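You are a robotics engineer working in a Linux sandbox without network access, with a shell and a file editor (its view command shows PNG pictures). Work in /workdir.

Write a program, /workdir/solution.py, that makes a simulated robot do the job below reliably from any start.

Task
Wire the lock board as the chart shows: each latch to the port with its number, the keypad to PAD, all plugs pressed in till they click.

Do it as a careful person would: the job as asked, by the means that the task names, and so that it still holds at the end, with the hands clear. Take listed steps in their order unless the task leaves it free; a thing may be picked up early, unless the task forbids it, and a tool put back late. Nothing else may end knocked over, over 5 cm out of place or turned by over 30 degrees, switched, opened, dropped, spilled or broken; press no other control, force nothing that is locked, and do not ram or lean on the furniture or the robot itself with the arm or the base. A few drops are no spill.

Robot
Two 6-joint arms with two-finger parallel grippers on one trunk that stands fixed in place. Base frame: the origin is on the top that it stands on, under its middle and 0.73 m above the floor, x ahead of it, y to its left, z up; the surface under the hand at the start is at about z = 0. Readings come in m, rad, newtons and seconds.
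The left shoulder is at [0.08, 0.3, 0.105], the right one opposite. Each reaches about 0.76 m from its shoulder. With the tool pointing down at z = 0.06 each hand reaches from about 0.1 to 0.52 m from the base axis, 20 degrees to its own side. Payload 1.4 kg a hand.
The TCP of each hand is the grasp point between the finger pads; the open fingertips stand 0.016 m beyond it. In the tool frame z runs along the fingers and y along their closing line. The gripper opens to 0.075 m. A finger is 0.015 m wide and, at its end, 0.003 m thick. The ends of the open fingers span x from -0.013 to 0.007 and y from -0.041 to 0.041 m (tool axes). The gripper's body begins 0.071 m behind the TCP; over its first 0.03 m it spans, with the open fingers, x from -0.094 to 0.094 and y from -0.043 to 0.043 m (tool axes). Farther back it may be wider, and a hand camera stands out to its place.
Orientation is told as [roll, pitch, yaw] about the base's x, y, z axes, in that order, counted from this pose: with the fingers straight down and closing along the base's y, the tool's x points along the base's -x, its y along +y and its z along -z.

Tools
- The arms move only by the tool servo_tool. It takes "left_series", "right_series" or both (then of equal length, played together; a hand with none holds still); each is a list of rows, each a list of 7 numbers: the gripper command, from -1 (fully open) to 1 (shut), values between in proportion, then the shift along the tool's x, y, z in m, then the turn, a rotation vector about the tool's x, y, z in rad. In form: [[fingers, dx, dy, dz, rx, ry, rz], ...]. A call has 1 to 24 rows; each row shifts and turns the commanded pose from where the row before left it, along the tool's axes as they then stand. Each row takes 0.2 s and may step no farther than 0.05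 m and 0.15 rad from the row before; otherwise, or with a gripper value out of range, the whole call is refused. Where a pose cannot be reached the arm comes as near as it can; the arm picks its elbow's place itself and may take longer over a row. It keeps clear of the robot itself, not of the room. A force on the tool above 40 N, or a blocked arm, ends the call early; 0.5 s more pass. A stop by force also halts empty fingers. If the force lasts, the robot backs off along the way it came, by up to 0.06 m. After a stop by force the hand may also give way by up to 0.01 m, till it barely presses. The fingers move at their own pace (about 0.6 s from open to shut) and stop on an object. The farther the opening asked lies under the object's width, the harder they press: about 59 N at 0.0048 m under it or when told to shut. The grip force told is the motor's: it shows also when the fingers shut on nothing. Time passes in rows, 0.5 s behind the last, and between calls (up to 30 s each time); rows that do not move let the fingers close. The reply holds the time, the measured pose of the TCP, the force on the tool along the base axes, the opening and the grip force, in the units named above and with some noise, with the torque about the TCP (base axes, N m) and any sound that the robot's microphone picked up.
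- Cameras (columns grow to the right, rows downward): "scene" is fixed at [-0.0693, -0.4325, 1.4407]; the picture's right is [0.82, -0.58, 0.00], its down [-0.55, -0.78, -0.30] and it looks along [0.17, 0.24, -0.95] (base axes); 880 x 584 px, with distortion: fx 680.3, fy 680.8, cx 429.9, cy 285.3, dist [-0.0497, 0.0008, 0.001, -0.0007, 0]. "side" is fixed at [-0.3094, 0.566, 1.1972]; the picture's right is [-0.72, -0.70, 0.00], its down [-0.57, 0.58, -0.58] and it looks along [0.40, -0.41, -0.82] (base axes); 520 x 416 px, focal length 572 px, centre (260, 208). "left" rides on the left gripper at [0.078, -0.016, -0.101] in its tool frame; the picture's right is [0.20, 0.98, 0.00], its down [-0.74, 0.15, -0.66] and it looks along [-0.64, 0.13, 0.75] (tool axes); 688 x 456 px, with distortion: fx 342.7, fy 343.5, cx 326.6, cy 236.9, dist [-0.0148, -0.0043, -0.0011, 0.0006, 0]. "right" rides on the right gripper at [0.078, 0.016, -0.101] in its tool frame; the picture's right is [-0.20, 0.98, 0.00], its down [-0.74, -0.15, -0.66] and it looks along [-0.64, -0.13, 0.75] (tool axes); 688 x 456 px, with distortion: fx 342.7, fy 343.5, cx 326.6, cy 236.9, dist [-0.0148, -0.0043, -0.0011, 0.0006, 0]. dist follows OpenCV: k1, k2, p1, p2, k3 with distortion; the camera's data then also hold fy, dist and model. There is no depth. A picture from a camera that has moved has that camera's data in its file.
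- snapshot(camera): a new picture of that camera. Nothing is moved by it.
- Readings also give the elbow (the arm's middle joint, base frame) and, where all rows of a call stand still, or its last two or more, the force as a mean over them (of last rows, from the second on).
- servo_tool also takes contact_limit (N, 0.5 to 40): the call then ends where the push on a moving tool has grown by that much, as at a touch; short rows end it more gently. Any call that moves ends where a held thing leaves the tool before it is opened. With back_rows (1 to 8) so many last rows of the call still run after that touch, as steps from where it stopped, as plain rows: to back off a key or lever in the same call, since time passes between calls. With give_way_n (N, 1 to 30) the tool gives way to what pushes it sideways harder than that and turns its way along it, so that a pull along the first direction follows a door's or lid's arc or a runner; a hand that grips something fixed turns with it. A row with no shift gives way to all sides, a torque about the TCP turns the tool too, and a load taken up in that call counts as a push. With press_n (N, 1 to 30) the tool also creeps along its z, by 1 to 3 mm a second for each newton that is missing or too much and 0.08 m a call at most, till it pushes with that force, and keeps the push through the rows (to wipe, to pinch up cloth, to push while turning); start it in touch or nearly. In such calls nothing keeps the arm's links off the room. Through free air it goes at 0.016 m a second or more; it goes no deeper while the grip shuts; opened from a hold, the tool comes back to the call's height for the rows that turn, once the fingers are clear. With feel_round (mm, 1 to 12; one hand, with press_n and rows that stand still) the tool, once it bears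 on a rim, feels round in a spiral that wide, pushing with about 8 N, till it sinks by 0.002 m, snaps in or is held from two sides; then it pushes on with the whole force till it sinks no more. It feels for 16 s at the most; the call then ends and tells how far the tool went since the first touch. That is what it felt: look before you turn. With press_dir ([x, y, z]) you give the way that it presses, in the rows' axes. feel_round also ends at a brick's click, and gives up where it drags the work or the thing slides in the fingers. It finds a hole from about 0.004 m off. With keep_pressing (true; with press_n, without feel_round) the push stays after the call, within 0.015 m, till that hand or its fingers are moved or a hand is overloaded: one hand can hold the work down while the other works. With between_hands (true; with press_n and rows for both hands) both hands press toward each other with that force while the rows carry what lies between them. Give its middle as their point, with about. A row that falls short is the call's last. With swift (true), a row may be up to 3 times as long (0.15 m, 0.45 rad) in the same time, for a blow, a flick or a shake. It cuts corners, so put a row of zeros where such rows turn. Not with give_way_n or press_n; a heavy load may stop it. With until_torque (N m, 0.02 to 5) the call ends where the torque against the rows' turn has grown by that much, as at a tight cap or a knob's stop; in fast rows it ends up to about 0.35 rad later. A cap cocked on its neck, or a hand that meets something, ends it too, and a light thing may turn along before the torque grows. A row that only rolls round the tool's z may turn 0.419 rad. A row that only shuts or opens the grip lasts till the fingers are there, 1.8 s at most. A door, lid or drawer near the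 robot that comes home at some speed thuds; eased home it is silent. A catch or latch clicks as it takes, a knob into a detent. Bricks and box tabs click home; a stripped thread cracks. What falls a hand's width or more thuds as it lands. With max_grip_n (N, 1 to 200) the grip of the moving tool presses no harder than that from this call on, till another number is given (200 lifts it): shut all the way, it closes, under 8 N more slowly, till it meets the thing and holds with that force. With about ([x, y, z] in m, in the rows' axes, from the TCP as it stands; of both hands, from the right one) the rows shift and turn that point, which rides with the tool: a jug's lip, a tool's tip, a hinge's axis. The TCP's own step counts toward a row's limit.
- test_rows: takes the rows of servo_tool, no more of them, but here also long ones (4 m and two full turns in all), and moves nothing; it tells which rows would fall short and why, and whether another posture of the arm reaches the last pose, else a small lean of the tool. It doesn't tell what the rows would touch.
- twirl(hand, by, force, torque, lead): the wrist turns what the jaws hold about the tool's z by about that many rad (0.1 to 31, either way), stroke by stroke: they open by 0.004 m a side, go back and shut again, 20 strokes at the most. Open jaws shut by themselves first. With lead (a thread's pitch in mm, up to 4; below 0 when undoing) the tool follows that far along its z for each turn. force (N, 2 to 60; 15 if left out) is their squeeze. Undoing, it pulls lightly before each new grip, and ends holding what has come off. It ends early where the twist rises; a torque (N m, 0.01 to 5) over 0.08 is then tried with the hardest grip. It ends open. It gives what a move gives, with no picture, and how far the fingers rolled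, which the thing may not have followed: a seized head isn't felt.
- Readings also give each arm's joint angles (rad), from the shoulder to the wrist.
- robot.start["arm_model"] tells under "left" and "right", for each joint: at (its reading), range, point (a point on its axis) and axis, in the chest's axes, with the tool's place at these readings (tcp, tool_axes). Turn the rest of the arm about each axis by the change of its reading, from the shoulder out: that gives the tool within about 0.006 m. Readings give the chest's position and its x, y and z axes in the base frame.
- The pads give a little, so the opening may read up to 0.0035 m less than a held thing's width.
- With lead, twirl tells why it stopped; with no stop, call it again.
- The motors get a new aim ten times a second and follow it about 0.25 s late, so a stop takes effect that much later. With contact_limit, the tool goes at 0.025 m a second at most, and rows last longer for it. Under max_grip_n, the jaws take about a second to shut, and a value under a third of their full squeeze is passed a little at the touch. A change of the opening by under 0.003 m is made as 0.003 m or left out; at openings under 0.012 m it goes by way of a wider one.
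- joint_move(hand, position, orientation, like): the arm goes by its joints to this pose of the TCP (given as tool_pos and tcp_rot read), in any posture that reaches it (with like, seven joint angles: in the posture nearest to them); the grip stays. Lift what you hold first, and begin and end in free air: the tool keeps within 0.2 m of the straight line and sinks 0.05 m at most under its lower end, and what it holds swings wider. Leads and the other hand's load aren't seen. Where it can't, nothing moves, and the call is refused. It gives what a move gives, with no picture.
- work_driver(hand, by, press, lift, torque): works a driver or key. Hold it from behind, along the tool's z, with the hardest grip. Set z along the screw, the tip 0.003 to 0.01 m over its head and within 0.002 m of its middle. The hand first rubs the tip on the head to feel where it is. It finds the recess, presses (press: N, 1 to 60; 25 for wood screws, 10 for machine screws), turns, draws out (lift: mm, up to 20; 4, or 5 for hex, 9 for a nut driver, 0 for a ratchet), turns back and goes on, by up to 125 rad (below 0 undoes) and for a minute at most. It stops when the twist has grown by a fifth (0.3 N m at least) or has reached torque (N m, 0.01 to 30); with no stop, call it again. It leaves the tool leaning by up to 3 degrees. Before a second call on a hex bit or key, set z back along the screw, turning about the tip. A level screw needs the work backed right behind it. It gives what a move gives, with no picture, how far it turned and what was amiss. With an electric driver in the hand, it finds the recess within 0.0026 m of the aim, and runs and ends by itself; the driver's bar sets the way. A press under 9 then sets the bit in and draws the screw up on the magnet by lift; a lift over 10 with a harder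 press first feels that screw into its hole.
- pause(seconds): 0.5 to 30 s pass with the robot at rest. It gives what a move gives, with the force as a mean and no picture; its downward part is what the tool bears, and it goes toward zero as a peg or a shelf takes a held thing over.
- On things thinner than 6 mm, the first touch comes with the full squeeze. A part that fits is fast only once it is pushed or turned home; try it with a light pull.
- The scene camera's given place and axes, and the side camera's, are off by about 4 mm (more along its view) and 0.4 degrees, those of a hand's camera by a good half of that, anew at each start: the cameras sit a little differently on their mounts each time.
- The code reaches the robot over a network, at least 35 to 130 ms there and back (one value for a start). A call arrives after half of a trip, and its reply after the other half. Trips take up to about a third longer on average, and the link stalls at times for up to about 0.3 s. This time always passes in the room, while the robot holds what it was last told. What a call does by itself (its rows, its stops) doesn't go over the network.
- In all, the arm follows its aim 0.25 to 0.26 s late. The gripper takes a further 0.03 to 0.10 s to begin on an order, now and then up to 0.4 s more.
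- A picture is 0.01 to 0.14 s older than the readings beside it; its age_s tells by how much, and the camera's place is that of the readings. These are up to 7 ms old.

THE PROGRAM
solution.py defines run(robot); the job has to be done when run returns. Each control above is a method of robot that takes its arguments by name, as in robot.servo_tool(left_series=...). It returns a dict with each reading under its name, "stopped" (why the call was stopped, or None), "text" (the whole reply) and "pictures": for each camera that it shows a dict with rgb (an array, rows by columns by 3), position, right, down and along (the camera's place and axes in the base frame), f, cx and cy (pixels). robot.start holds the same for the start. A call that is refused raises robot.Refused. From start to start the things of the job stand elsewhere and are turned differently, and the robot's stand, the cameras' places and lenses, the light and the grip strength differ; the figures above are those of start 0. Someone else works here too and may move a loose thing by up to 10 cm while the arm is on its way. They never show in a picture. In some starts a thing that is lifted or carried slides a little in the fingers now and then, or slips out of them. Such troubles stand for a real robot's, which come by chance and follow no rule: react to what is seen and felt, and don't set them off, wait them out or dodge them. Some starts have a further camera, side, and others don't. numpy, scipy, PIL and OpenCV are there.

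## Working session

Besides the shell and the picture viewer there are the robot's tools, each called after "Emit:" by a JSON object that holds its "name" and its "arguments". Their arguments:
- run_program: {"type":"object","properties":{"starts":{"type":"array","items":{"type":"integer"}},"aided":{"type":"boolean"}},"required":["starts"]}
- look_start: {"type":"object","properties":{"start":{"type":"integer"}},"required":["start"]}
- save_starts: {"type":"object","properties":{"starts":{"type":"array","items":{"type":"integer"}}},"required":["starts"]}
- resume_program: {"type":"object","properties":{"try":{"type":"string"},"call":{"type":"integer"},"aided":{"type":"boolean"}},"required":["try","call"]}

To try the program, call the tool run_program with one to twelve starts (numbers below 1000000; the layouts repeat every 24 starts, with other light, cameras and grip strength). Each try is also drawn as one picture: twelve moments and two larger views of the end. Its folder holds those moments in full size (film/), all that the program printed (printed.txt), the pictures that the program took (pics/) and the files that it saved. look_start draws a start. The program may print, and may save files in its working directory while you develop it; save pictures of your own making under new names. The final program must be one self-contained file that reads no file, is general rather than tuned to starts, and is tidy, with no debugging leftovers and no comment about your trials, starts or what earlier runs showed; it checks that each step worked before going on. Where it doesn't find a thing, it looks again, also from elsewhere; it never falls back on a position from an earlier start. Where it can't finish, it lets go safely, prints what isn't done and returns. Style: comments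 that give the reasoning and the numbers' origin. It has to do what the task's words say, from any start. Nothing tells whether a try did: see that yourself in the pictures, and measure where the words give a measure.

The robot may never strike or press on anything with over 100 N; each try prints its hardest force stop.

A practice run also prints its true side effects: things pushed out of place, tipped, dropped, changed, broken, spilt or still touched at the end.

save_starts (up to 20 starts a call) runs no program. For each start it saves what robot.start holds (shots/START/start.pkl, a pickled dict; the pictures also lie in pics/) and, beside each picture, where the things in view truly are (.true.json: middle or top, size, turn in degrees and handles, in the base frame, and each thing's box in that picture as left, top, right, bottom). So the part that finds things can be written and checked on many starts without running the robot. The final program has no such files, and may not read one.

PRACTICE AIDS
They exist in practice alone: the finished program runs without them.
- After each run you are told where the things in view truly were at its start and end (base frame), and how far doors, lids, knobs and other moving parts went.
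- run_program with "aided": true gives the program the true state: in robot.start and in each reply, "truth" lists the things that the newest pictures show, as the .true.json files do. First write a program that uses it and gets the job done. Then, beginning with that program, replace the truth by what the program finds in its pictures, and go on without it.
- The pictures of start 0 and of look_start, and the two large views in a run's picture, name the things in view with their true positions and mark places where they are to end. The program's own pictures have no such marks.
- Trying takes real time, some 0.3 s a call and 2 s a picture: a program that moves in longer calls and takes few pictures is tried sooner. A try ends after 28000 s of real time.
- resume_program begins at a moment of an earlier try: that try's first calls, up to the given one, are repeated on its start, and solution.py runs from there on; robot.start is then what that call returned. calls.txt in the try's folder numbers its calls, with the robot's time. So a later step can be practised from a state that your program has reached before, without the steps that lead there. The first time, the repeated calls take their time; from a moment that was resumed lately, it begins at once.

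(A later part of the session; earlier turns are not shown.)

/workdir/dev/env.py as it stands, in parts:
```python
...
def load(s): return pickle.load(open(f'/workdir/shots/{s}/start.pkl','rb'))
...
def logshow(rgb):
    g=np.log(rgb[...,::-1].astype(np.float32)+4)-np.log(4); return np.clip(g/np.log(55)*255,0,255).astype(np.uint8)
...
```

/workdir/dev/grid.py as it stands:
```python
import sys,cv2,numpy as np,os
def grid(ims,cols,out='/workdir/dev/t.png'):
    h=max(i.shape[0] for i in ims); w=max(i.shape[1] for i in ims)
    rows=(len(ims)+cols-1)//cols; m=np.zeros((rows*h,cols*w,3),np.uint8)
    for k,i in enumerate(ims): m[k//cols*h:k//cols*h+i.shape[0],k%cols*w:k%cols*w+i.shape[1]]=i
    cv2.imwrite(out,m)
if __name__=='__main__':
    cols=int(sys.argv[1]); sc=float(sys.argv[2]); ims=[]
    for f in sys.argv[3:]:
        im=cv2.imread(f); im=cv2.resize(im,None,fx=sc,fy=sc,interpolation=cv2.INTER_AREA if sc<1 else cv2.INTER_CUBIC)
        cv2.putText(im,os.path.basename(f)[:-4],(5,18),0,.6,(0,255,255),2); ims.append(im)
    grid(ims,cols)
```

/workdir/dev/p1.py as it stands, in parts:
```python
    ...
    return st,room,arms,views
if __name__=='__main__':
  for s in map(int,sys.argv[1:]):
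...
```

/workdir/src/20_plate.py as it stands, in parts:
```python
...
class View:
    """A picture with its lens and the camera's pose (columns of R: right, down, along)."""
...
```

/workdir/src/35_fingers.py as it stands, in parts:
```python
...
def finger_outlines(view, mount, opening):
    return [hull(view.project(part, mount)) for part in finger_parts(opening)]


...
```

Emit:
{"name": "run_program", "arguments": {"starts": [20,1], "aided": true}}

```text
start 20: the program ran to its end; ended at 241 s after 188 calls; force stops 0; side effects: none; picture: runs/021_start20/film.png
truly, at the start (base frame, m): red lead middle [0.153, 0.327, 0.003]; red plug middle [0.149, 0.23, 0.007], turned 12.0 degrees; red plug middle [0.196, 0.24, 0.007], turned 12.0 degrees; red lead middle [0.23, -0.425, 0.003]; red plug middle [0.253, -0.331, 0.007], turned -180.0 degrees; red plug middle [0.206, -0.331, 0.007], turned 180.0 degrees; red lead middle [0.275, 0.352, 0.003]; red plug middle [0.289, 0.256, 0.007], turned 22.0 degrees; red plug middle [0.333, 0.275, 0.007], turned 22.0 degrees; red lead middle [0.296, -0.415, 0.003]; red plug middle [0.336, -0.327, 0.007], turned 170.0 degrees; red plug middle [0.288, -0.319, 0.007], turned 170.0 degrees; red lead middle [0.478, 0.37, 0.003]; red plug middle [0.432, 0.284, 0.007], turned -14.0 degrees; red plug middle [0.479, 0.273, 0.007], turned -14.0 degrees; red lead middle [0.505, -0.447, 0.004]
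truly, at the end (base frame, m): red lead middle [0.153, 0.327, 0.003]; red plug middle [0.149, 0.23, 0.007], turned 12.0 degrees; red plug middle [0.196, 0.24, 0.007], turned 12.0 degrees; red lead middle [0.23, -0.425, 0.003]; red plug middle [0.253, -0.331, 0.007], turned -180.0 degrees; red plug middle [0.206, -0.331, 0.007], turned 180.0 degrees; red lead middle [0.275, 0.352, 0.003]; red plug middle [0.289, 0.256, 0.007], turned 22.0 degrees; red plug middle [0.333, 0.275, 0.007], turned 22.0 degrees; red lead middle [0.296, -0.415, 0.003]; red plug middle [0.336, -0.327, 0.007], turned 170.0 degrees; red plug middle [0.288, -0.319, 0.007], turned 170.0 degrees; red lead middle [0.478, 0.37, 0.003]; red plug middle [0.432, 0.284, 0.007], turned -14.0 degrees; red plug middle [0.479, 0.273, 0.007], turned -14.0 degrees; red lead middle [0.421, -0.294, 0.004]
Trying again: the plug does not turn in the fingers
Trying again: the plug does not turn in the fingers
Trying again: the plug is no longer where it was
Trying again: the plug does not turn in the fingers
seated 0 t 241.4 wall 464

start 1: the program ran to its end; ended at 194 s after 140 calls; force stops 0; side effects: none; picture: runs/021_start1/film.png
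truly, at the start (base frame, m): red lead middle [0.154, 0.64, 0.003]; red plug middle [0.174, 0.545, 0.007], turned 26.0 degrees; red plug middle [0.217, 0.567, 0.007], turned 26.0 degrees; red lead middle [0.118, -0.085, 0.003]; red plug middle [0.173, -0.017, 0.007], turned 157.0 degrees; red plug middle [0.129, 0.002, 0.007], turned 157.0 degrees; red lead middle [0.292, 0.674, 0.003]; red plug middle [0.276, 0.578, 0.007], turned 5.0 degrees; red plug middle [0.324, 0.582, 0.007], turned 5.0 degrees; red lead middle [0.322, -0.115, 0.003]; red plug middle [0.338, -0.019, 0.007], turned -175.0 degrees; red plug middle [0.29, -0.023, 0.007], turned -175.0 degrees; red lead middle [0.494, 0.614, 0.003]; red plug middle [0.461, 0.522, 0.007], turned -5.0 degrees; red plug middle [0.509, 0.518, 0.007], turned -5.0 degrees; red lead middle [0.419, -0.153, 0.003]
truly, at the end (base frame, m): red lead middle [0.154, 0.64, 0.003]; red plug middle [0.174, 0.545, 0.007], turned 26.0 degrees; red plug middle [0.217, 0.567, 0.007], turned 26.0 degrees; red lead middle [0.116, -0.088, 0.003]; red plug middle [0.173, -0.025, 0.007], turned 156.0 degrees; red plug middle [0.129, 0.002, 0.007], turned 157.0 degrees; red lead middle [0.292, 0.674, 0.003]; red plug middle [0.276, 0.578, 0.007], turned 5.0 degrees; red plug middle [0.324, 0.582, 0.007], turned 5.0 degrees; red lead middle [0.323, -0.115, 0.003]; red plug middle [0.338, -0.019, 0.007], turned -175.0 degrees; red plug middle [0.291, -0.023, 0.007], turned -172.0 degrees; red lead middle [0.494, 0.614, 0.003]; red plug middle [0.461, 0.522, 0.007], turned -5.0 degrees; red plug middle [0.509, 0.518, 0.007], turned -5.0 degrees; red lead middle [0.419, -0.153, 0.003]
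Trying again: the plug can't be taken as it lies
Trying again: the plug does not turn in the fingers
Trying again: the plug does not turn in the fingers
Trying again: the plug can't be taken as it lies
seated 0 t 193.7 wall 336
```

```bash
cd /workdir; cut -c1-230 runs/021_start20/log.txt | head -90
```

```text
[   3    6.2 w   8] plate [394.3 -45.8  18. ] 0.0 chart (np.float64(-270.0), np.float64(180.0)) spots [('r', array([ 26., 336.])), ('r', array([-75., 322.])), ('r', array([ 24., 327.])), ('r', array([-75., 320.])), ('r', array([-7
[   3    6.2 w   8] === CONNECT blue keypad None
[   5   10.3 w  13]   v1 right [ -24.4 -106.9  175.7] f91 t32 r-2 marks 17 d[-12.   -3.6   0.7]
[   8   18.9 w  20]   v2 right [  11.  -410.9  165.5] f-90 t30 r-0 marks 0 d[0. 0. 0.]
[   8   18.9 w  20]     plugs (0.0s) b[ -49.9 -487.3   -5. ] hd-152 tl90 q0.93; b[ -26.2 -530.3   -2. ] hd-151 tl90 q0.91
[  10   20.7 w  22]   v3 right [  88.6 -384.   116.8] f-90 t30 r0 marks 0 d[0. 0. 0.]
[  10   20.7 w  22]     plugs (0.1s) b[ -52.6 -483.2   -4.3] hd-152 tl90 q0.67
[  10   20.7 w  23]   best of 2: inf
[  15   34.1 w  34]   v4 right [ -25.8 -495.5  165.3] f30 t30 r-0 marks 0 d[0. 0. 0.]
[  15   34.1 w  34]     plugs (0.1s) b[ -28.1 -530.8   -1.5] hd-151 tl90 q0.94; b[ -51.9 -487.3   -3.7] hd-152 tl90 q0.90
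[  17   35.5 w  36]   v5 right [  37.4 -452.   166. ] f30 t30 r-0 marks 5 d[-5.1  5.   0.8]
[  17   35.5 w  36]     plugs (0.0s) b[ -33.8 -523.3    0.2] hd-151 tl90 q0.95; b[ -58. -480.   -2.] hd-152 tl90 q0.88
[  17   35.5 w  36]   best of 2: inf
[  19   39.7 w  40]   v6 right [-204.8 -276.3  124.3] f120 t0 r-0 marks 0 d[0. 0. 0.]
[  19   39.7 w  40]     plugs (0.0s) b[ -54.4 -480.2    2.6] hd-149 tl90 q0.87; b[ -30.8 -523.3    2. ] hd-148 tl90 q0.86
[  19   39.7 w  41]   best of 2: 11.3 b[ -54.4 -480.2    2.6] hd-149 tl90 q0.87 right [ -53.1 -479.4   15.9] f-149 t15 r-0
[  21   45.2 w  46]   v7 right [ -39.3 -473.7   68.1] f-150 t15 r-1 marks 0 d[0. 0. 0.]
[  21   45.2 w  46]     track b[ -58.  -481.9    3.8] hd-151 tl90 q0.91 
[  21   45.2 w  46]     grasp 6.4 [ -56.5 -481.3   17.1] f-151 t15 r1 (x-2.0 y0.0 z13.2 a75)
[  23   46.8 w  48]   v8 right [ -51.8 -479.6   34.3] f-151 t15 r1 marks 0 d[0. 0. 0.]
[  23   46.8 w  48]     track b[ -58.4 -481.8    6.1] hd-151 tl91 q0.83 
[  23   46.8 w  48]     grasp 5.0 [ -57.6 -481.6   16.5] f-151 t16 r1 (x-2.0 y0.0 z10.2 a75)
[  27   50.4 w  54]   v9 right [ -43.5 -475.7   69.3] f-152 t16 r1 marks 0 d[0. 0. 0.]
[  27   50.4 w  55]     held (x-2.1 y-0.2 z10.3 a77) q0.91 guess (x-2.0 y0.0 z10.2 a75) open 13.9/53.2 tip [ -66.2 -487.9   59.8] mid [ -44.2 -476.    58.7] 
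[  27   50.4 w  55]   TURN (x-2.1 y-0.2 z10.3 a77) -> 15 at [-112. -132.   18.] way -90 tilts -22 -10
[  29   54.4 w  66]   v10 right [-111.7 -107.6   64.8] f-90 t-21 r-0 marks 20 d[0.  2.1 0.1]
[  29   54.4 w  66]     held (x-2.3 y-0.0 z10.6 a73) q0.87 guess (x-2.1 y-0.2 z10.3 a77) open 13.9/53.2 tip [-111.6 -121.1   40.2] mid [-111.6 -101.5   55.7] 
[  33   59.6 w  77]   v11 right [-113.  -130.9   43.3] f-90 t-10 r1 marks 20 d[ 0.4  1.2 -0. ]
[  33   59.6 w  77]     held (x-4.9 y-0.2 z13.6 a70) q0.64 guess (x-1.8 y-0.0 z11.4 a15) open 15.0/6.2 tip [-113.  -145.1   18. ] mid [-112.9 -123.6   30.8] 
[  35   60.8 w  80]   v12 right [-112.8 -136.8   44.7] f-90 t-10 r0 marks 20 d[-0.3  1.2 -0.4]
[  35   60.8 w  80]     held (x-2.9 y-0.3 z11.0 a77) q0.85 guess (x-4.9 y-0.2 z13.6 a70) open 15.0/5.6 tip [-112.4 -155.2   24.6] mid [-112.5 -132.2   34.3] 
[  39   64.2 w  88]   v13 right [-115.5 -142.8   74.4] f-90 t-10 r0 marks 27 d[ 0.3 -1.2  0. ]
[  39   64.2 w  88]     held (x-2.6 y-0.3 z10.9 a76) q0.92 guess (x-2.9 y-0.3 z11.0 a77) open 13.9/52.2 tip [-115.4 -161.2   53.9] mid [-115.2 -138.4   64.1] 
[  39   64.2 w  88]   TURN (x-2.6 y-0.3 z10.9 a76) -> 15 at [-112. -132.   18.] way -90 tilts -21 -10
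[  41   65.9 w  92]   v14 right [-113.2 -109.2   64.3] f-90 t-21 r-0 marks 22 d[-0.4  0.6 -0.1]
[  41   65.9 w  92]     held (x-1.8 y-0.1 z10.0 a75) q0.92 guess (x-2.6 y-0.3 z10.9 a76) open 13.9/53.4 tip [-113.2 -124.2   40.9] mid [-113.1 -104.    55.6] 
[  45   71.2 w 103]   v15 right [-113.2 -131.2   43.9] f-90 t-10 r1 marks 20 d[0.5 0.5 0.2]
[  45   71.2 w 103]     held (x-4.5 y-0.3 z13.1 a71) q0.64 guess (x-1.0 y-0.1 z11.6 a15) open 15.0/5.7 tip [-113.2 -146.3   19.6] mid [-113.  -124.5   31.8] 
[  47   72.4 w 106]   v16 right [-113.  -134.6   44.7] f-90 t-10 r0 marks 20 d[-0.5  1.3 -0.7]
[  47   72.4 w 106]     held (x-3.2 y-0.3 z11.6 a76) q0.92 guess (x-4.5 y-0.3 z13.1 a71) open 15.0/6.0 tip [-112.8 -152.4   23.6] mid [-112.8 -129.5   33.8] 
[  51   75.8 w 113]   v17 right [-114.7 -141.2   74.5] f-90 t-10 r0 marks 26 d[ 0.4 -1.3  0.3]
[  51   75.8 w 113]     held (x-2.8 y-0.3 z11.1 a76) q0.93 guess (x-3.2 y-0.3 z11.6 a76) open 13.9/52.8 tip [-114.7 -159.3   53.7] mid [-114.4 -136.5   64. ] 
[  51   75.8 w 113]   TURN (x-2.8 y-0.3 z11.1 a76) -> 15 at [-112. -132.   18.] way -90 tilts -21 -10
[  53   77.4 w 117]   v18 right [-113.7 -109.9   63.1] f-90 t-20 r0 marks 21 d[-1.2  1.6 -0.5]
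[  53   77.4 w 117]     held (x-1.8 y-0.1 z10.0 a76) q0.90 guess (x-2.8 y-0.3 z11.1 a76) open 13.9/53.0 tip [-113.7 -125.4   40.2] mid [-113.6 -104.8   54.4] 
[  58   83.4 w 130]   v19 right [-112.9 -131.2   44. ] f-90 t-10 r0 marks 20 d[ 0.8 -0.1  0.5]
[  58   83.4 w 130]     held (x-4.2 y-0.4 z12.6 a71) q0.67 guess (x-0.9 y-0.1 z11.5 a15) open 15.0/5.2 tip [-112.8 -146.8   20.4] mid [-112.6 -124.8   32.4] 
[  60   84.5 w 133]   v20 right [-114.  -136.3   44.6] f-90 t-10 r0 marks 20 d[-0.6  1.5 -0.6]
[  60   84.5 w 133]     held (x-2.7 y-0.2 z10.9 a77) q0.93 guess (x-4.2 y-0.4 z12.6 a71) open 15.0/5.6 tip [-114.  -154.9   24.5] mid [-113.9 -131.9   34.3] 
[  64   87.7 w 139]   v21 right [-111.9 -140.4   75.3] f-90 t-10 r0 marks 26 d[ 0.6 -1.5 -0.3]
[  64   87.7 w 139]     held (x-2.6 y-0.2 z10.9 a75) q0.87 guess (x-2.7 y-0.2 z10.9 a77) open 13.9/52.7 tip [-112.  -158.7   54.5] mid [-111.8 -136.    65. ] 
[  64   87.7 w 139]   RECOVER <run_path>.Setback: the plug does not turn in the fingers
[  69   95.6 w 154] === CONNECT blue keypad None
[  69   95.6 w 154]   best of 0: inf
[  73  101.2 w 161]   v22 right [ -39.7 -348.6  155.4] f180 t-15 r0 marks 4 d[ 0.2 -0.3  1. ]
[  73  101.2 w 161]     plugs (0.0s) b[ -50.5 -482.9    3.9] hd-176 tl90 q0.95; b[  -9.4 -261.8    6.8] hd127 tl90 q0.87
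[  73  101.2 w 162]   best of 2: 7.4 b[  -9.4 -261.8    6.8] hd127 tl90 q0.87 right [ -10.  -260.9   17.3] f127 t5 r-0
[  75  104.6 w 165]   v23 right [  -5.8 -264.3   72.4] f128 t5 r-0 marks 0 d[0. 0. 0.]
[  75  104.6 w 165]     track b[ -11.2 -262.8    6.2] hd121 tl90 q0.87 
[  75  104.6 w 166]     grasp 4.8 [ -11.6 -261.7   16.7] f121 t5 r-1 (x-2.0 y0.0 z10.4 a85)
[  77  106.5 w 168]   v24 right [  -9.7 -262.4   34.6] f121 t5 r-1 marks 0 d[0. 0. 0.]
[  77  106.5 w 168]     track b[ -11.  -264.7    4.4] hd121 tl89 q0.82 
[  77  106.5 w 168]     grasp 6.2 [ -11.  -263.5   17.9] f121 t4 r-3 (x-2.0 y0.0 z13.4 a85)
[  81  109.8 w 176]   v25 right [  -8.7 -266.4   69.3] f121 t4 r-3 marks 0 d[0. 0. 0.]
[  81  109.8 w 176]     held (x1.6 y-0.2 z10.1 a82) q0.85 guess (x-2.0 y0.0 z13.4 a85) open 13.9/53.6 tip [ -23.5 -243.5   57.8] mid [ -10.5 -264.8   59.3] 
[  81  109.8 w 176]   TURN (x1.6 y-0.2 z10.1 a82) -> 15 at [-112. -132.   18.] way -90 tilts -27 -10
[  84  117.7 w 197]   v26 right [-111.5 -106.6   63.5] f-90 t-27 r0 marks 20 d[-0.3  0.2  0.1]
[  84  117.7 w 197]     held (x1.1 y-0.2 z11.1 a78) q0.93 guess (x1.6 y-0.2 z10.1 a82) open 13.9/53.7 tip [-111.2 -122.    37.4] mid [-111.2 -102.5   53.1] 
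[  89  123.8 w 211]   v27 right [-113.2 -131.2   46.4] f-90 t-10 r1 marks 21 d[ 0.4  0.7 -0.3]
[  89  123.8 w 211]     held (x-5.4 y-0.4 z18.1 a58) q0.49 guess (x-0.6 y-0.2 z14.7 a15) open 15.0/5.1 tip [-113.4 -141.2   12.8] mid [-113.1 -122.7   29.6] 
[  89  123.8 w 211]     held (x1.0 y-0.3 z11.3 a79) q0.91 guess (x-0.6 y-0.2 z14.7 a15) open 15.0/5.1 tip [-113.4 -153.5   25.9] mid [-113.1 -130.2   35.1] 
[  91  125.0 w 214]   v28 right [-112.6 -135.1   47.7] f-90 t-10 r0 marks 22 d[-0.5  1.3 -0.3]
[  91  125.0 w 214]     held (x1.2 y-0.2 z10.9 a79) q0.89 guess (x1.0 y-0.3 z11.3 a79) open 15.0/5.4 tip [-112.5 -157.8   27.8] mid [-112.5 -134.4   36.7] 
[  95  128.4 w 220]   v29 right [-111.6 -140.    77.1] f-90 t-10 r0 marks 27 d[ 0.1 -1.6 -0.1]
[  95  128.4 w 221]     held (x1.2 y-0.2 z11.1 a78) q0.89 guess (x1.2 y-0.2 z10.9 a79) open 13.9/53.1 tip [-111.6 -162.4   56.6] mid [-111.4 -139.3   66. ] 
[  95  128.4 w 221]   TURN (x1.2 y-0.2 z11.1 a78) -> 15 at [-112. -132.   18.] way -90 tilts -23 -10
[  97  130.2 w 225]   v30 right [-110.9 -105.3   64.9] f-90 t-23 r0 marks 18 d[-1.   1.2  0.4]
[  97  130.2 w 225]     held (x1.6 y-0.1 z10.7 a77) q0.89 guess (x1.2 y-0.2 z11.1 a78) open 13.9/52.7 tip [-110.7 -123.1   39.9] mid [-110.8 -102.7   54.4] 
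[ 101  135.4 w 237]   v31 right [-112.1 -131.6   45.9] f-90 t-10 r0 marks 21 d[ 0.9 -0.4 -0.5]
[ 101  135.4 w 237]     held (x-5.4 y0.1 z17.3 a51) q0.42 guess (x0.1 y-0.1 z14.9 a15) open 15.0/5.7 tip [-112.5 -139.8   11. ] mid [-112.2 -123.3   29.8] 
[ 101  135.4 w 237]     held (x1.0 y-0.2 z11.3 a78) q0.89 guess (x0.1 y-0.1 z14.9 a15) open 15.0/5.7 tip [-112.2 -153.9   25.2] mid [-111.9 -130.7   34.6] 
[ 103  136.7 w 241]   v32 right [-113.4 -134.9   48. ] f-90 t-10 r0 marks 23 d[-0.6  1.1 -0. ]
[ 103  136.7 w 241]     held (x1.2 y-0.2 z11.0 a79) q0.87 guess (x1.0 y-0.2 z11.3 a78) open 15.0/5.3 tip [-113.3 -157.6   27.9] mid [-113.3 -134.2   36.9] 
[ 107  140.2 w 249]   v33 right [-110.7 -140.4   78. ] f-90 t-10 r-0 marks 26 d[ 0.2 -0.5 -0.2]
[ 107  140.2 w 249]     held (x1.3 y-0.2 z10.9 a77) q0.92 guess (x1.2 y-0.2 z11.0 a79) open 13.9/52.6 tip [-110.6 -162.9   57.3] mid [-110.5 -139.8   67. ] 
[ 107  140.2 w 249]   TURN (x1.3 y-0.2 z10.9 a77) -> 15 at [-112. -132.   18.] way -90 tilts -22 -10
[ 109  141.8 w 254]   v34 right [-111.9 -106.9   65.1] f-90 t-22 r0 marks 21 d[-1.   0.7  0.6]
[ 109  141.8 w 254]     held (x1.7 y-0.1 z10.5 a77) q0.89 guess (x1.3 y-0.2 z10.9 a77) open 13.9/52.9 tip [-111.8 -124.9   40.3] mid [-111.8 -104.5   54.7] 
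[ 113  147.1 w 267]   v35 right [-112.4 -131.    46.2] f-91 t-10 r0 marks 21 d[ 0.8 -0.1 -0.2]
[ 113  147.1 w 267]     held (x-6.0 y0.0 z18.2 a49) q0.42 guess (x0.2 y-0.1 z14.9 a15) open 15.0/5.4 tip [-112.7 -137.5    9.8] mid [-112.4 -121.9   29.3] 
```

```bash
cd /workdir; cat > dev/sv.py <<'E'
# show saved views: sv.py RUN n n n [crop]
from env import *
def loadv(run,n):
    d=pickle.load(open(glob.glob(f'/workdir/runs/{run}*/v/{n:03d}.pkl')[0],'rb')); v=View.__new__(View)
    v.rgb=cv2.imdecode(d['png'],1); v.K,v.dist,v.R,v.t=d['K'],d['dist'],d['R'],d['t']; v.f=v.K[0,0]; v.cues={}; v.d=d
    v.free=np.ones(v.rgb.shape[:2],np.float32)
    for polygon in finger_outlines(v,d['mount'],d['opening']): cv2.fillConvexPoly(v.free,np.round(polygon).astype(np.int32),0.0)
    v.free[355:]=0
    return v
def crop(v,k=2.5):
    im=cv2.resize(logshow(v.rgb)[120:310,250:420],None,fx=k,fy=k,interpolation=cv2.INTER_CUBIC); return im
if __name__=='__main__':
    run=sys.argv[1]; c='crop' in sys.argv; ims=[]
    for n in [int(a) for a in sys.argv[2:] if a!='crop']:
        v=loadv(run,n); im=crop(v) if c else v.rgb[:370,:,::-1].copy()
        cv2.putText(im,str(n),(5,20),0,.7,(0,255,255),2); ims.append(im)
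    grid(ims,4 if c else 2)
E
cut -c1-230 runs/021_start1/log.txt | head -70
```

```text
[   3    6.7 w   8] plate [414.1 247.2  18. ] 0.0 chart (np.float64(-135.0), np.float64(315.0)) spots [('r', array([  55., -331.])), ('r', array([  57., -325.])), ('r', array([  54., -326.])), ('r', array([   7., -323.])), ('r', a
[   3    6.7 w   8] === CONNECT blue keypad None
[   5   11.0 w  13]   v1 left [-40.6  85.6 128. ] f-62 t28 r-3 marks 22 d[-0.1 -5.  -4.4]
[   8   20.2 w  21]   v2 left [-302.  -315.1  157.5] f90 t-15 r-0 marks 0 d[0. 0. 0.]
[   8   20.2 w  21]     plugs (0.0s) b[-290.2 -437.4    9.4] hd175 tl90 q0.96; b[-286.  -394.     3.2] hd176 tl90 q0.94
[   8   20.2 w  23]   best of 2: 10.6 b[-290.2 -437.4    9.4] hd175 tl90 q0.96 left [-289.3 -435.    19.5] f176 t15 r-14
[  10   27.4 w  29]   v3 left [-271.9 -426.7   74. ] f176 t15 r-15 marks 0 d[0. 0. 0.]
[  10   27.4 w  29]     track b[-289.4 -438.6    3.3] hd177 tl90 q0.90 
[  10   27.4 w  29]     grasp inf
[  10   27.4 w  29]   RECOVER <run_path>.Setback: the plug can't be taken as it lies
[  12   30.1 w  31] === CONNECT blue keypad None
[  12   30.1 w  32]   best of 2: 12.0 b[-286.  -394.     3.2] hd176 tl90 q0.94 left [-289.2 -393.8   16.5] f176 t-5 r0
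[  14   32.7 w  35]   v4 left [-295.  -398.3   72.6] f176 t-5 r-1 marks 0 d[0. 0. 0.]
[  14   32.7 w  35]     plugs (0.1s) b[-290.2 -438.4    7.5] hd176 tl90 q0.90; b[-289.2 -389.7   10.3] hd176 tl90 q0.84
[  14   32.7 w  35]     track b[-289.2 -389.7   10.3] hd176 tl90 q0.84 
[  14   32.7 w  36]     grasp 6.0 [-292.  -389.3   20.7] f176 t-5 r-1 (x-2.0 y0.0 z10.6 a95)
[  16   34.9 w  38]   v5 left [-294.1 -386.5   29.9] f177 t-4 r1 marks 0 d[0. 0. 0.]
[  16   34.9 w  38]     track b[-290.3 -389.6   13.7] hd176 tl90 q0.83 
[  16   34.9 w  38]     grasp 5.7 [-289.3 -387.    23.8] f176 t16 r-15 (x-2.0 y0.0 z10.2 a75)
[  18   36.5 w  40]   v6 left [-285.3 -380.2   33. ] f177 t16 r-14 marks 0 d[0. 0. 0.]
[  18   36.5 w  40]     track b[-287.6 -389.1   10.7] hd176 tl91 q0.88 
[  18   36.5 w  40]     grasp 5.9 [-286.5 -386.4   20.7] f176 t16 r-15 (x-2.0 y0.0 z10.2 a75)
[  23   40.9 w  48]   v7 left [-271.2 -373.8   67.4] f176 t16 r-15 marks 0 d[0. 0. 0.]
[  23   40.9 w  48]     held (x4.7 y0.0 z9.7 a78) q0.93 guess (x-2.0 y0.0 z10.2 a75) open 14.1/53.8 tip [-303.4 -373.2   61.3] mid [-278.6 -375.4   59.7] 
[  23   40.9 w  48]   TURN (x4.7 y0.0 z9.7 a78) -> 15 at [ -80.5 -202.    18. ] way 90 tilts -23 -10
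[  25   44.9 w  58]   v8 left [ -81.9 -229.6   65.8] f90 t-23 r0 marks 0 d[0. 0. 0.]
[  25   44.9 w  58]     held (x4.2 y0.0 z10.5 a75) q0.82 guess (x4.7 y0.0 z9.7 a78) open 14.1/54.5 tip [ -81.8 -209.8   39.4] mid [ -81.8 -229.7   54.5] 
[  31   52.0 w  74]   v9 left [ -81.3 -204.8   50.4] f90 t-10 r-0 marks 8 d[ 0.9 -0.8 -0.1]
[  31   52.0 w  74]     held (x-4.0 y0.2 z20.7 a38) q0.42 guess (x1.6 y0.0 z17.0 a15) open 14.8/5.7 tip [ -81.3 -200.8    8.6] mid [ -81.1 -212.4   30.7] 
[  31   52.0 w  74]     held (x4.4 y0.0 z10.4 a76) q0.92 guess (x1.6 y0.0 z17.0 a15) open 14.8/5.7 tip [ -81.5 -179.6   29. ] mid [ -81.3 -202.4   39.4] 
[  33   53.3 w  77]   v10 left [ -82.6 -200.1   47.8] f90 t-9 r-1 marks 8 d[-1.2 -1.7 -0. ]
[  33   53.3 w  77]     held (x4.3 y0.1 z10.4 a76) q0.92 guess (x4.4 y0.0 z10.4 a76) open 14.8/5.0 tip [ -82.6 -174.5   26.9] mid [ -82.6 -197.5   36.8] 
[  37   56.6 w  84]   v11 left [ -80.  -195.1   80.4] f90 t-10 r-0 marks 10 d[1.2 1.4 0.5]
[  37   56.6 w  84]     held (x3.8 y0.2 z11.1 a76) q0.94 guess (x4.3 y0.1 z10.4 a76) open 14.0/54.4 tip [ -80.  -170.5   58.7] mid [ -79.8 -193.3   68.8] 
[  37   56.6 w  84]   TURN (x3.8 y0.2 z11.1 a76) -> 15 at [ -80.5 -202.    18. ] way 90 tilts -21 -10
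[  39   58.6 w  89]   v12 left [ -83.5 -228.9   67.1] f90 t-21 r-0 marks 0 d[0. 0. 0.]
[  39   58.6 w  90]     held (x3.1 y0.3 z12.0 a76) q0.91 guess (x3.8 y0.2 z11.1 a76) open 14.0/54.2 tip [ -83.5 -209.6   40.7] mid [ -83.3 -230.2   54.8] 
[  43   63.6 w 102]   v13 left [ -82.1 -202.3   49.1] f90 t-10 r-0 marks 8 d[-0.1 -0.  -0.3]
[  43   63.6 w 102]     held (x-3.5 y0.3 z20.6 a41) q0.48 guess (x-0.3 y0.3 z16.8 a15) open 14.8/4.7 tip [ -82.1 -196.7    8. ] mid [ -81.9 -209.4   29.5] 
[  43   63.6 w 102]     held (x3.8 y0.1 z11.2 a73) q0.89 guess (x-0.3 y0.3 z16.8 a15) open 14.8/4.7 tip [ -82.2 -178.2   26.3] mid [ -82.1 -200.6   37.5] 
[  45   64.8 w 105]   v14 left [ -81.6 -199.9   47.9] f90 t-9 r-0 marks 8 d[-1.4 -1.6  0. ]
[  45   64.8 w 105]     held (x4.0 y0.0 z10.9 a73) q0.88 guess (x3.8 y0.1 z11.2 a73) open 14.8/4.7 tip [ -81.4 -175.3   25.5] mid [ -81.5 -197.8   36.5] 
[  49   68.0 w 111]   v15 left [ -84.2 -194.7   78.8] f91 t-9 r-1 marks 10 d[ 1.2  1.3 -0.5]
[  49   68.0 w 111]     held (x3.4 y0.2 z11.7 a74) q0.92 guess (x4.0 y0.0 z10.9 a73) open 13.9/54.3 tip [ -84.4 -170.6   56.1] mid [ -84.1 -193.2   66.7] 
[  49   68.0 w 111]   TURN (x3.4 y0.2 z11.7 a74) -> 15 at [ -80.5 -202.    18. ] way 90 tilts -19 -10
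[  51   69.7 w 116]   v16 left [ -82.7 -229.5   68.8] f90 t-19 r-0 marks 0 d[0. 0. 0.]
[  51   69.7 w 116]     held (x2.6 y0.4 z12.5 a73) q0.91 guess (x3.4 y0.2 z11.7 a74) open 13.9/53.9 tip [ -82.3 -210.8   41.4] mid [ -82.3 -231.1   56.1] 
[  55   74.8 w 128]   v17 left [ -84.7 -205.    49.5] f90 t-10 r-0 marks 8 d[-1.5 -1.4  0.2]
[  55   74.8 w 128]     held (x2.0 y0.1 z13.6 a58) q0.90 guess (x-0.8 y0.4 z16.7 a15) open 14.8/4.9 tip [ -84.6 -187.    19.1] mid [ -84.7 -205.6   35.8] 
[  57   75.9 w 131]   v18 left [ -82.1 -195.7   49.6] f90 t-9 r-1 marks 9 d[-0.1 -0.4 -0.1]
[  57   75.9 w 131]     held (x2.1 y0.1 z13.6 a60) q0.92 guess (x2.0 y0.1 z13.6 a58) open 14.8/4.4 tip [ -82.3 -176.6   19.9] mid [ -82.1 -195.8   35.9] 
[  61   79.2 w 138]   v19 left [ -84.  -191.8   76.1] f90 t-10 r-1 marks 10 d[ 1.4  1.5 -0.2]
[  61   79.2 w 138]     held (x1.9 y0.2 z13.8 a59) q0.94 guess (x2.1 y0.1 z13.6 a60) open 13.9/53.6 tip [ -84.3 -173.1   46.1] mid [ -84.  -192.2   62.2] 
[  61   79.2 w 138]   RECOVER <run_path>.Setback: the plug does not turn in the fingers
[  66   87.6 w 154] === CONNECT blue keypad None
[  66   87.6 w 154]   best of 0: inf
[  70   96.5 w 165]   v20 right [ -99.  -174.   169.8] f-116 t-32 r-2 marks 28 d[ 4.7  1.1 -1.8]
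[  73  105.2 w 173]   v21 right [-182.7 -423.7  167.6] f90 t30 r0 marks 0 d[0. 0. 0.]
[  73  105.2 w 173]     plugs (0.1s) b[-259.6 -416.    -4.4] hd178 tl90 q0.92; b[-282.5 -382.7    5. ] hd-169 tl83 q0.87
[  73  105.2 w 175]   best of 2: 11.9 b[-282.5 -382.7    5. ] hd-169 tl83 q0.87 right [-282.8 -381.1   18.3] f-170 t8 r-7
[  75  111.7 w 181]   v22 right [-278.3 -373.7   71. ] f-170 t9 r-7 marks 0 d[0. 0. 0.]
[  75  111.7 w 181]     plugs (0.2s) b[-275.1 -382.3    4.4] hd-167 tl82 q0.89; b[-250.9 -414.8    5.5] hd178 tl90 q0.76
[  75  111.7 w 181]     track b[-275.1 -382.3    4.4] hd-167 tl82 q0.89 
[  75  111.7 w 181]     grasp 8.5 [-275.9 -380.2   17.6] f-169 t7 r-9 (x-2.0 y0.0 z13.2 a75)
[  77  113.7 w 184]   v23 right [-274.7 -376.7   34.2] f-168 t7 r-9 marks 0 d[0. 0. 0.]
[  77  113.7 w 184]     track b[-276.6 -381.2    7.4] hd-167 tl82 q0.93 
[  77  113.7 w 184]     grasp 6.8 [-277.6 -379.9   17.7] f-168 t7 r-8 (x-2.0 y0.0 z10.2 a75)
[  81  117.2 w 191]   v24 right [-272.6 -371.7   72.8] f-168 t7 r-9 marks 0 d[0. 0. 0.]
[  81  117.2 w 191]     held (x-1.3 y-0.1 z7.2 a80) q0.94 guess (x-2.0 y0.0 z10.2 a75) open 14.1/54.0 tip [-296.3 -378.    64.3] mid [-271.9 -372.8   65.7] 
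[  81  117.2 w 191]   TURN (x-1.3 y-0.1 z7.2 a80) -> 25 at [-112. -132.   18.] way -90 tilts -25 -20
```

```bash
cd /workdir/dev; python3 sv.py 021_start20 8 9 10 11 12 13; grep -v "^ " ../runs/011_start20/printed.txt | cut -c1-200 | head -30; grep held ../runs/011_start20/printed.txt
```

```text
marks 3
[light] t=40.9 p=[391.4021 180.6014  35.3904] facing=-89.8 z=[-0.0082  0.1725 -0.985 ] F=[ 1.2 -1.1  1.5] open=0.015 grip=5.6 stop=None
[a 65] t=41.8 p=[391.2638 176.0861  36.6702] facing=-89.9 z=[-0.0094  0.1813 -0.9834] F=[-5.1  2.  -1.6] open=0.015 grip=5.2 stop=None
marks 3
[a 55] t=43.4 p=[392.9815 175.0295  39.8914] facing=-89.5 z=[-0.0136  0.1831 -0.983 ] F=[-1.1  2.2 -0.7] open=0.015 grip=4.9 stop=None
marks 3
[a 45] t=45.0 p=[392.8152 172.8712  43.528 ] facing=-89.8 z=[-0.0065  0.1952 -0.9807] F=[-0.1  2.1 -2.4] open=0.015 grip=4.7 stop=None
marks 3
[a 35] t=46.1 p=[396.0558 166.2907  47.213 ] facing=-90.3 z=[ 0.0086  0.1814 -0.9834] F=[-1.6  1.8 -1.6] open=0.015 grip=4.5 stop=None
marks 4
[a 25] t=47.1 p=[395.9233 158.5951  50.6075] facing=-90.5 z=[ 0.0131  0.176  -0.9843] F=[-0.7  2.4 -1.5] open=0.015 grip=4.8 stop=None
marks 5
[a 15] t=48.2 p=[396.1275 155.1765  50.9137] facing=-89.8 z=[ 0.012   0.1741 -0.9847] F=[-2.9  4.  -0.8] open=0.015 grip=5.0 stop=None
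marks 5
[a 15] t=49.3 p=[395.8615 154.136   50.2934] facing=-90.2 z=[ 0.0077  0.17   -0.9854] F=[0.7 2.  0.5] open=0.015 grip=4.5 stop=None
marks 6
[a 15] t=50.4 p=[394.3132 154.8343  48.2313] facing=-90.0 z=[-0.      0.1672 -0.9859] F=[0.7 0.1 1.4] open=0.015 grip=5.0 stop=None
marks 5
[firm] t=51.7 p=[393.6055 153.5476  48.3219] facing=-89.9 z=[-0.0045  0.1607 -0.987 ] F=[-1.1  1.3  0.6] open=0.0139 grip=53.1 stop=None
marks 5
  held x=2.4 z=15.2 y=0.5 angle=71.5 quality=0.42
  held x=2.7 z=14.9 y=0.6 angle=70.5 quality=0.39
  held x=2.7 z=14.7 y=0.4 angle=72.0 quality=0.39
  held x=4.4 z=12.9 y=0.4 angle=68.1 quality=0.35
  held x=0.5 z=15.9 y=0.4 angle=37.9 quality=0.27
  held x=-4.8 z=21.6 y=0.6 angle=22.9 quality=0.34
  held x=-7.6 z=23.0 y=0.5 angle=23.4 quality=0.34
  held x=-8.2 z=23.1 y=0.4 angle=23.9 quality=0.32
  held x=-8.1 z=22.8 y=0.5 angle=23.6 quality=0.31
  held x=-3.9 z=16.1 y=0.1 angle=17.2 quality=0.17
```

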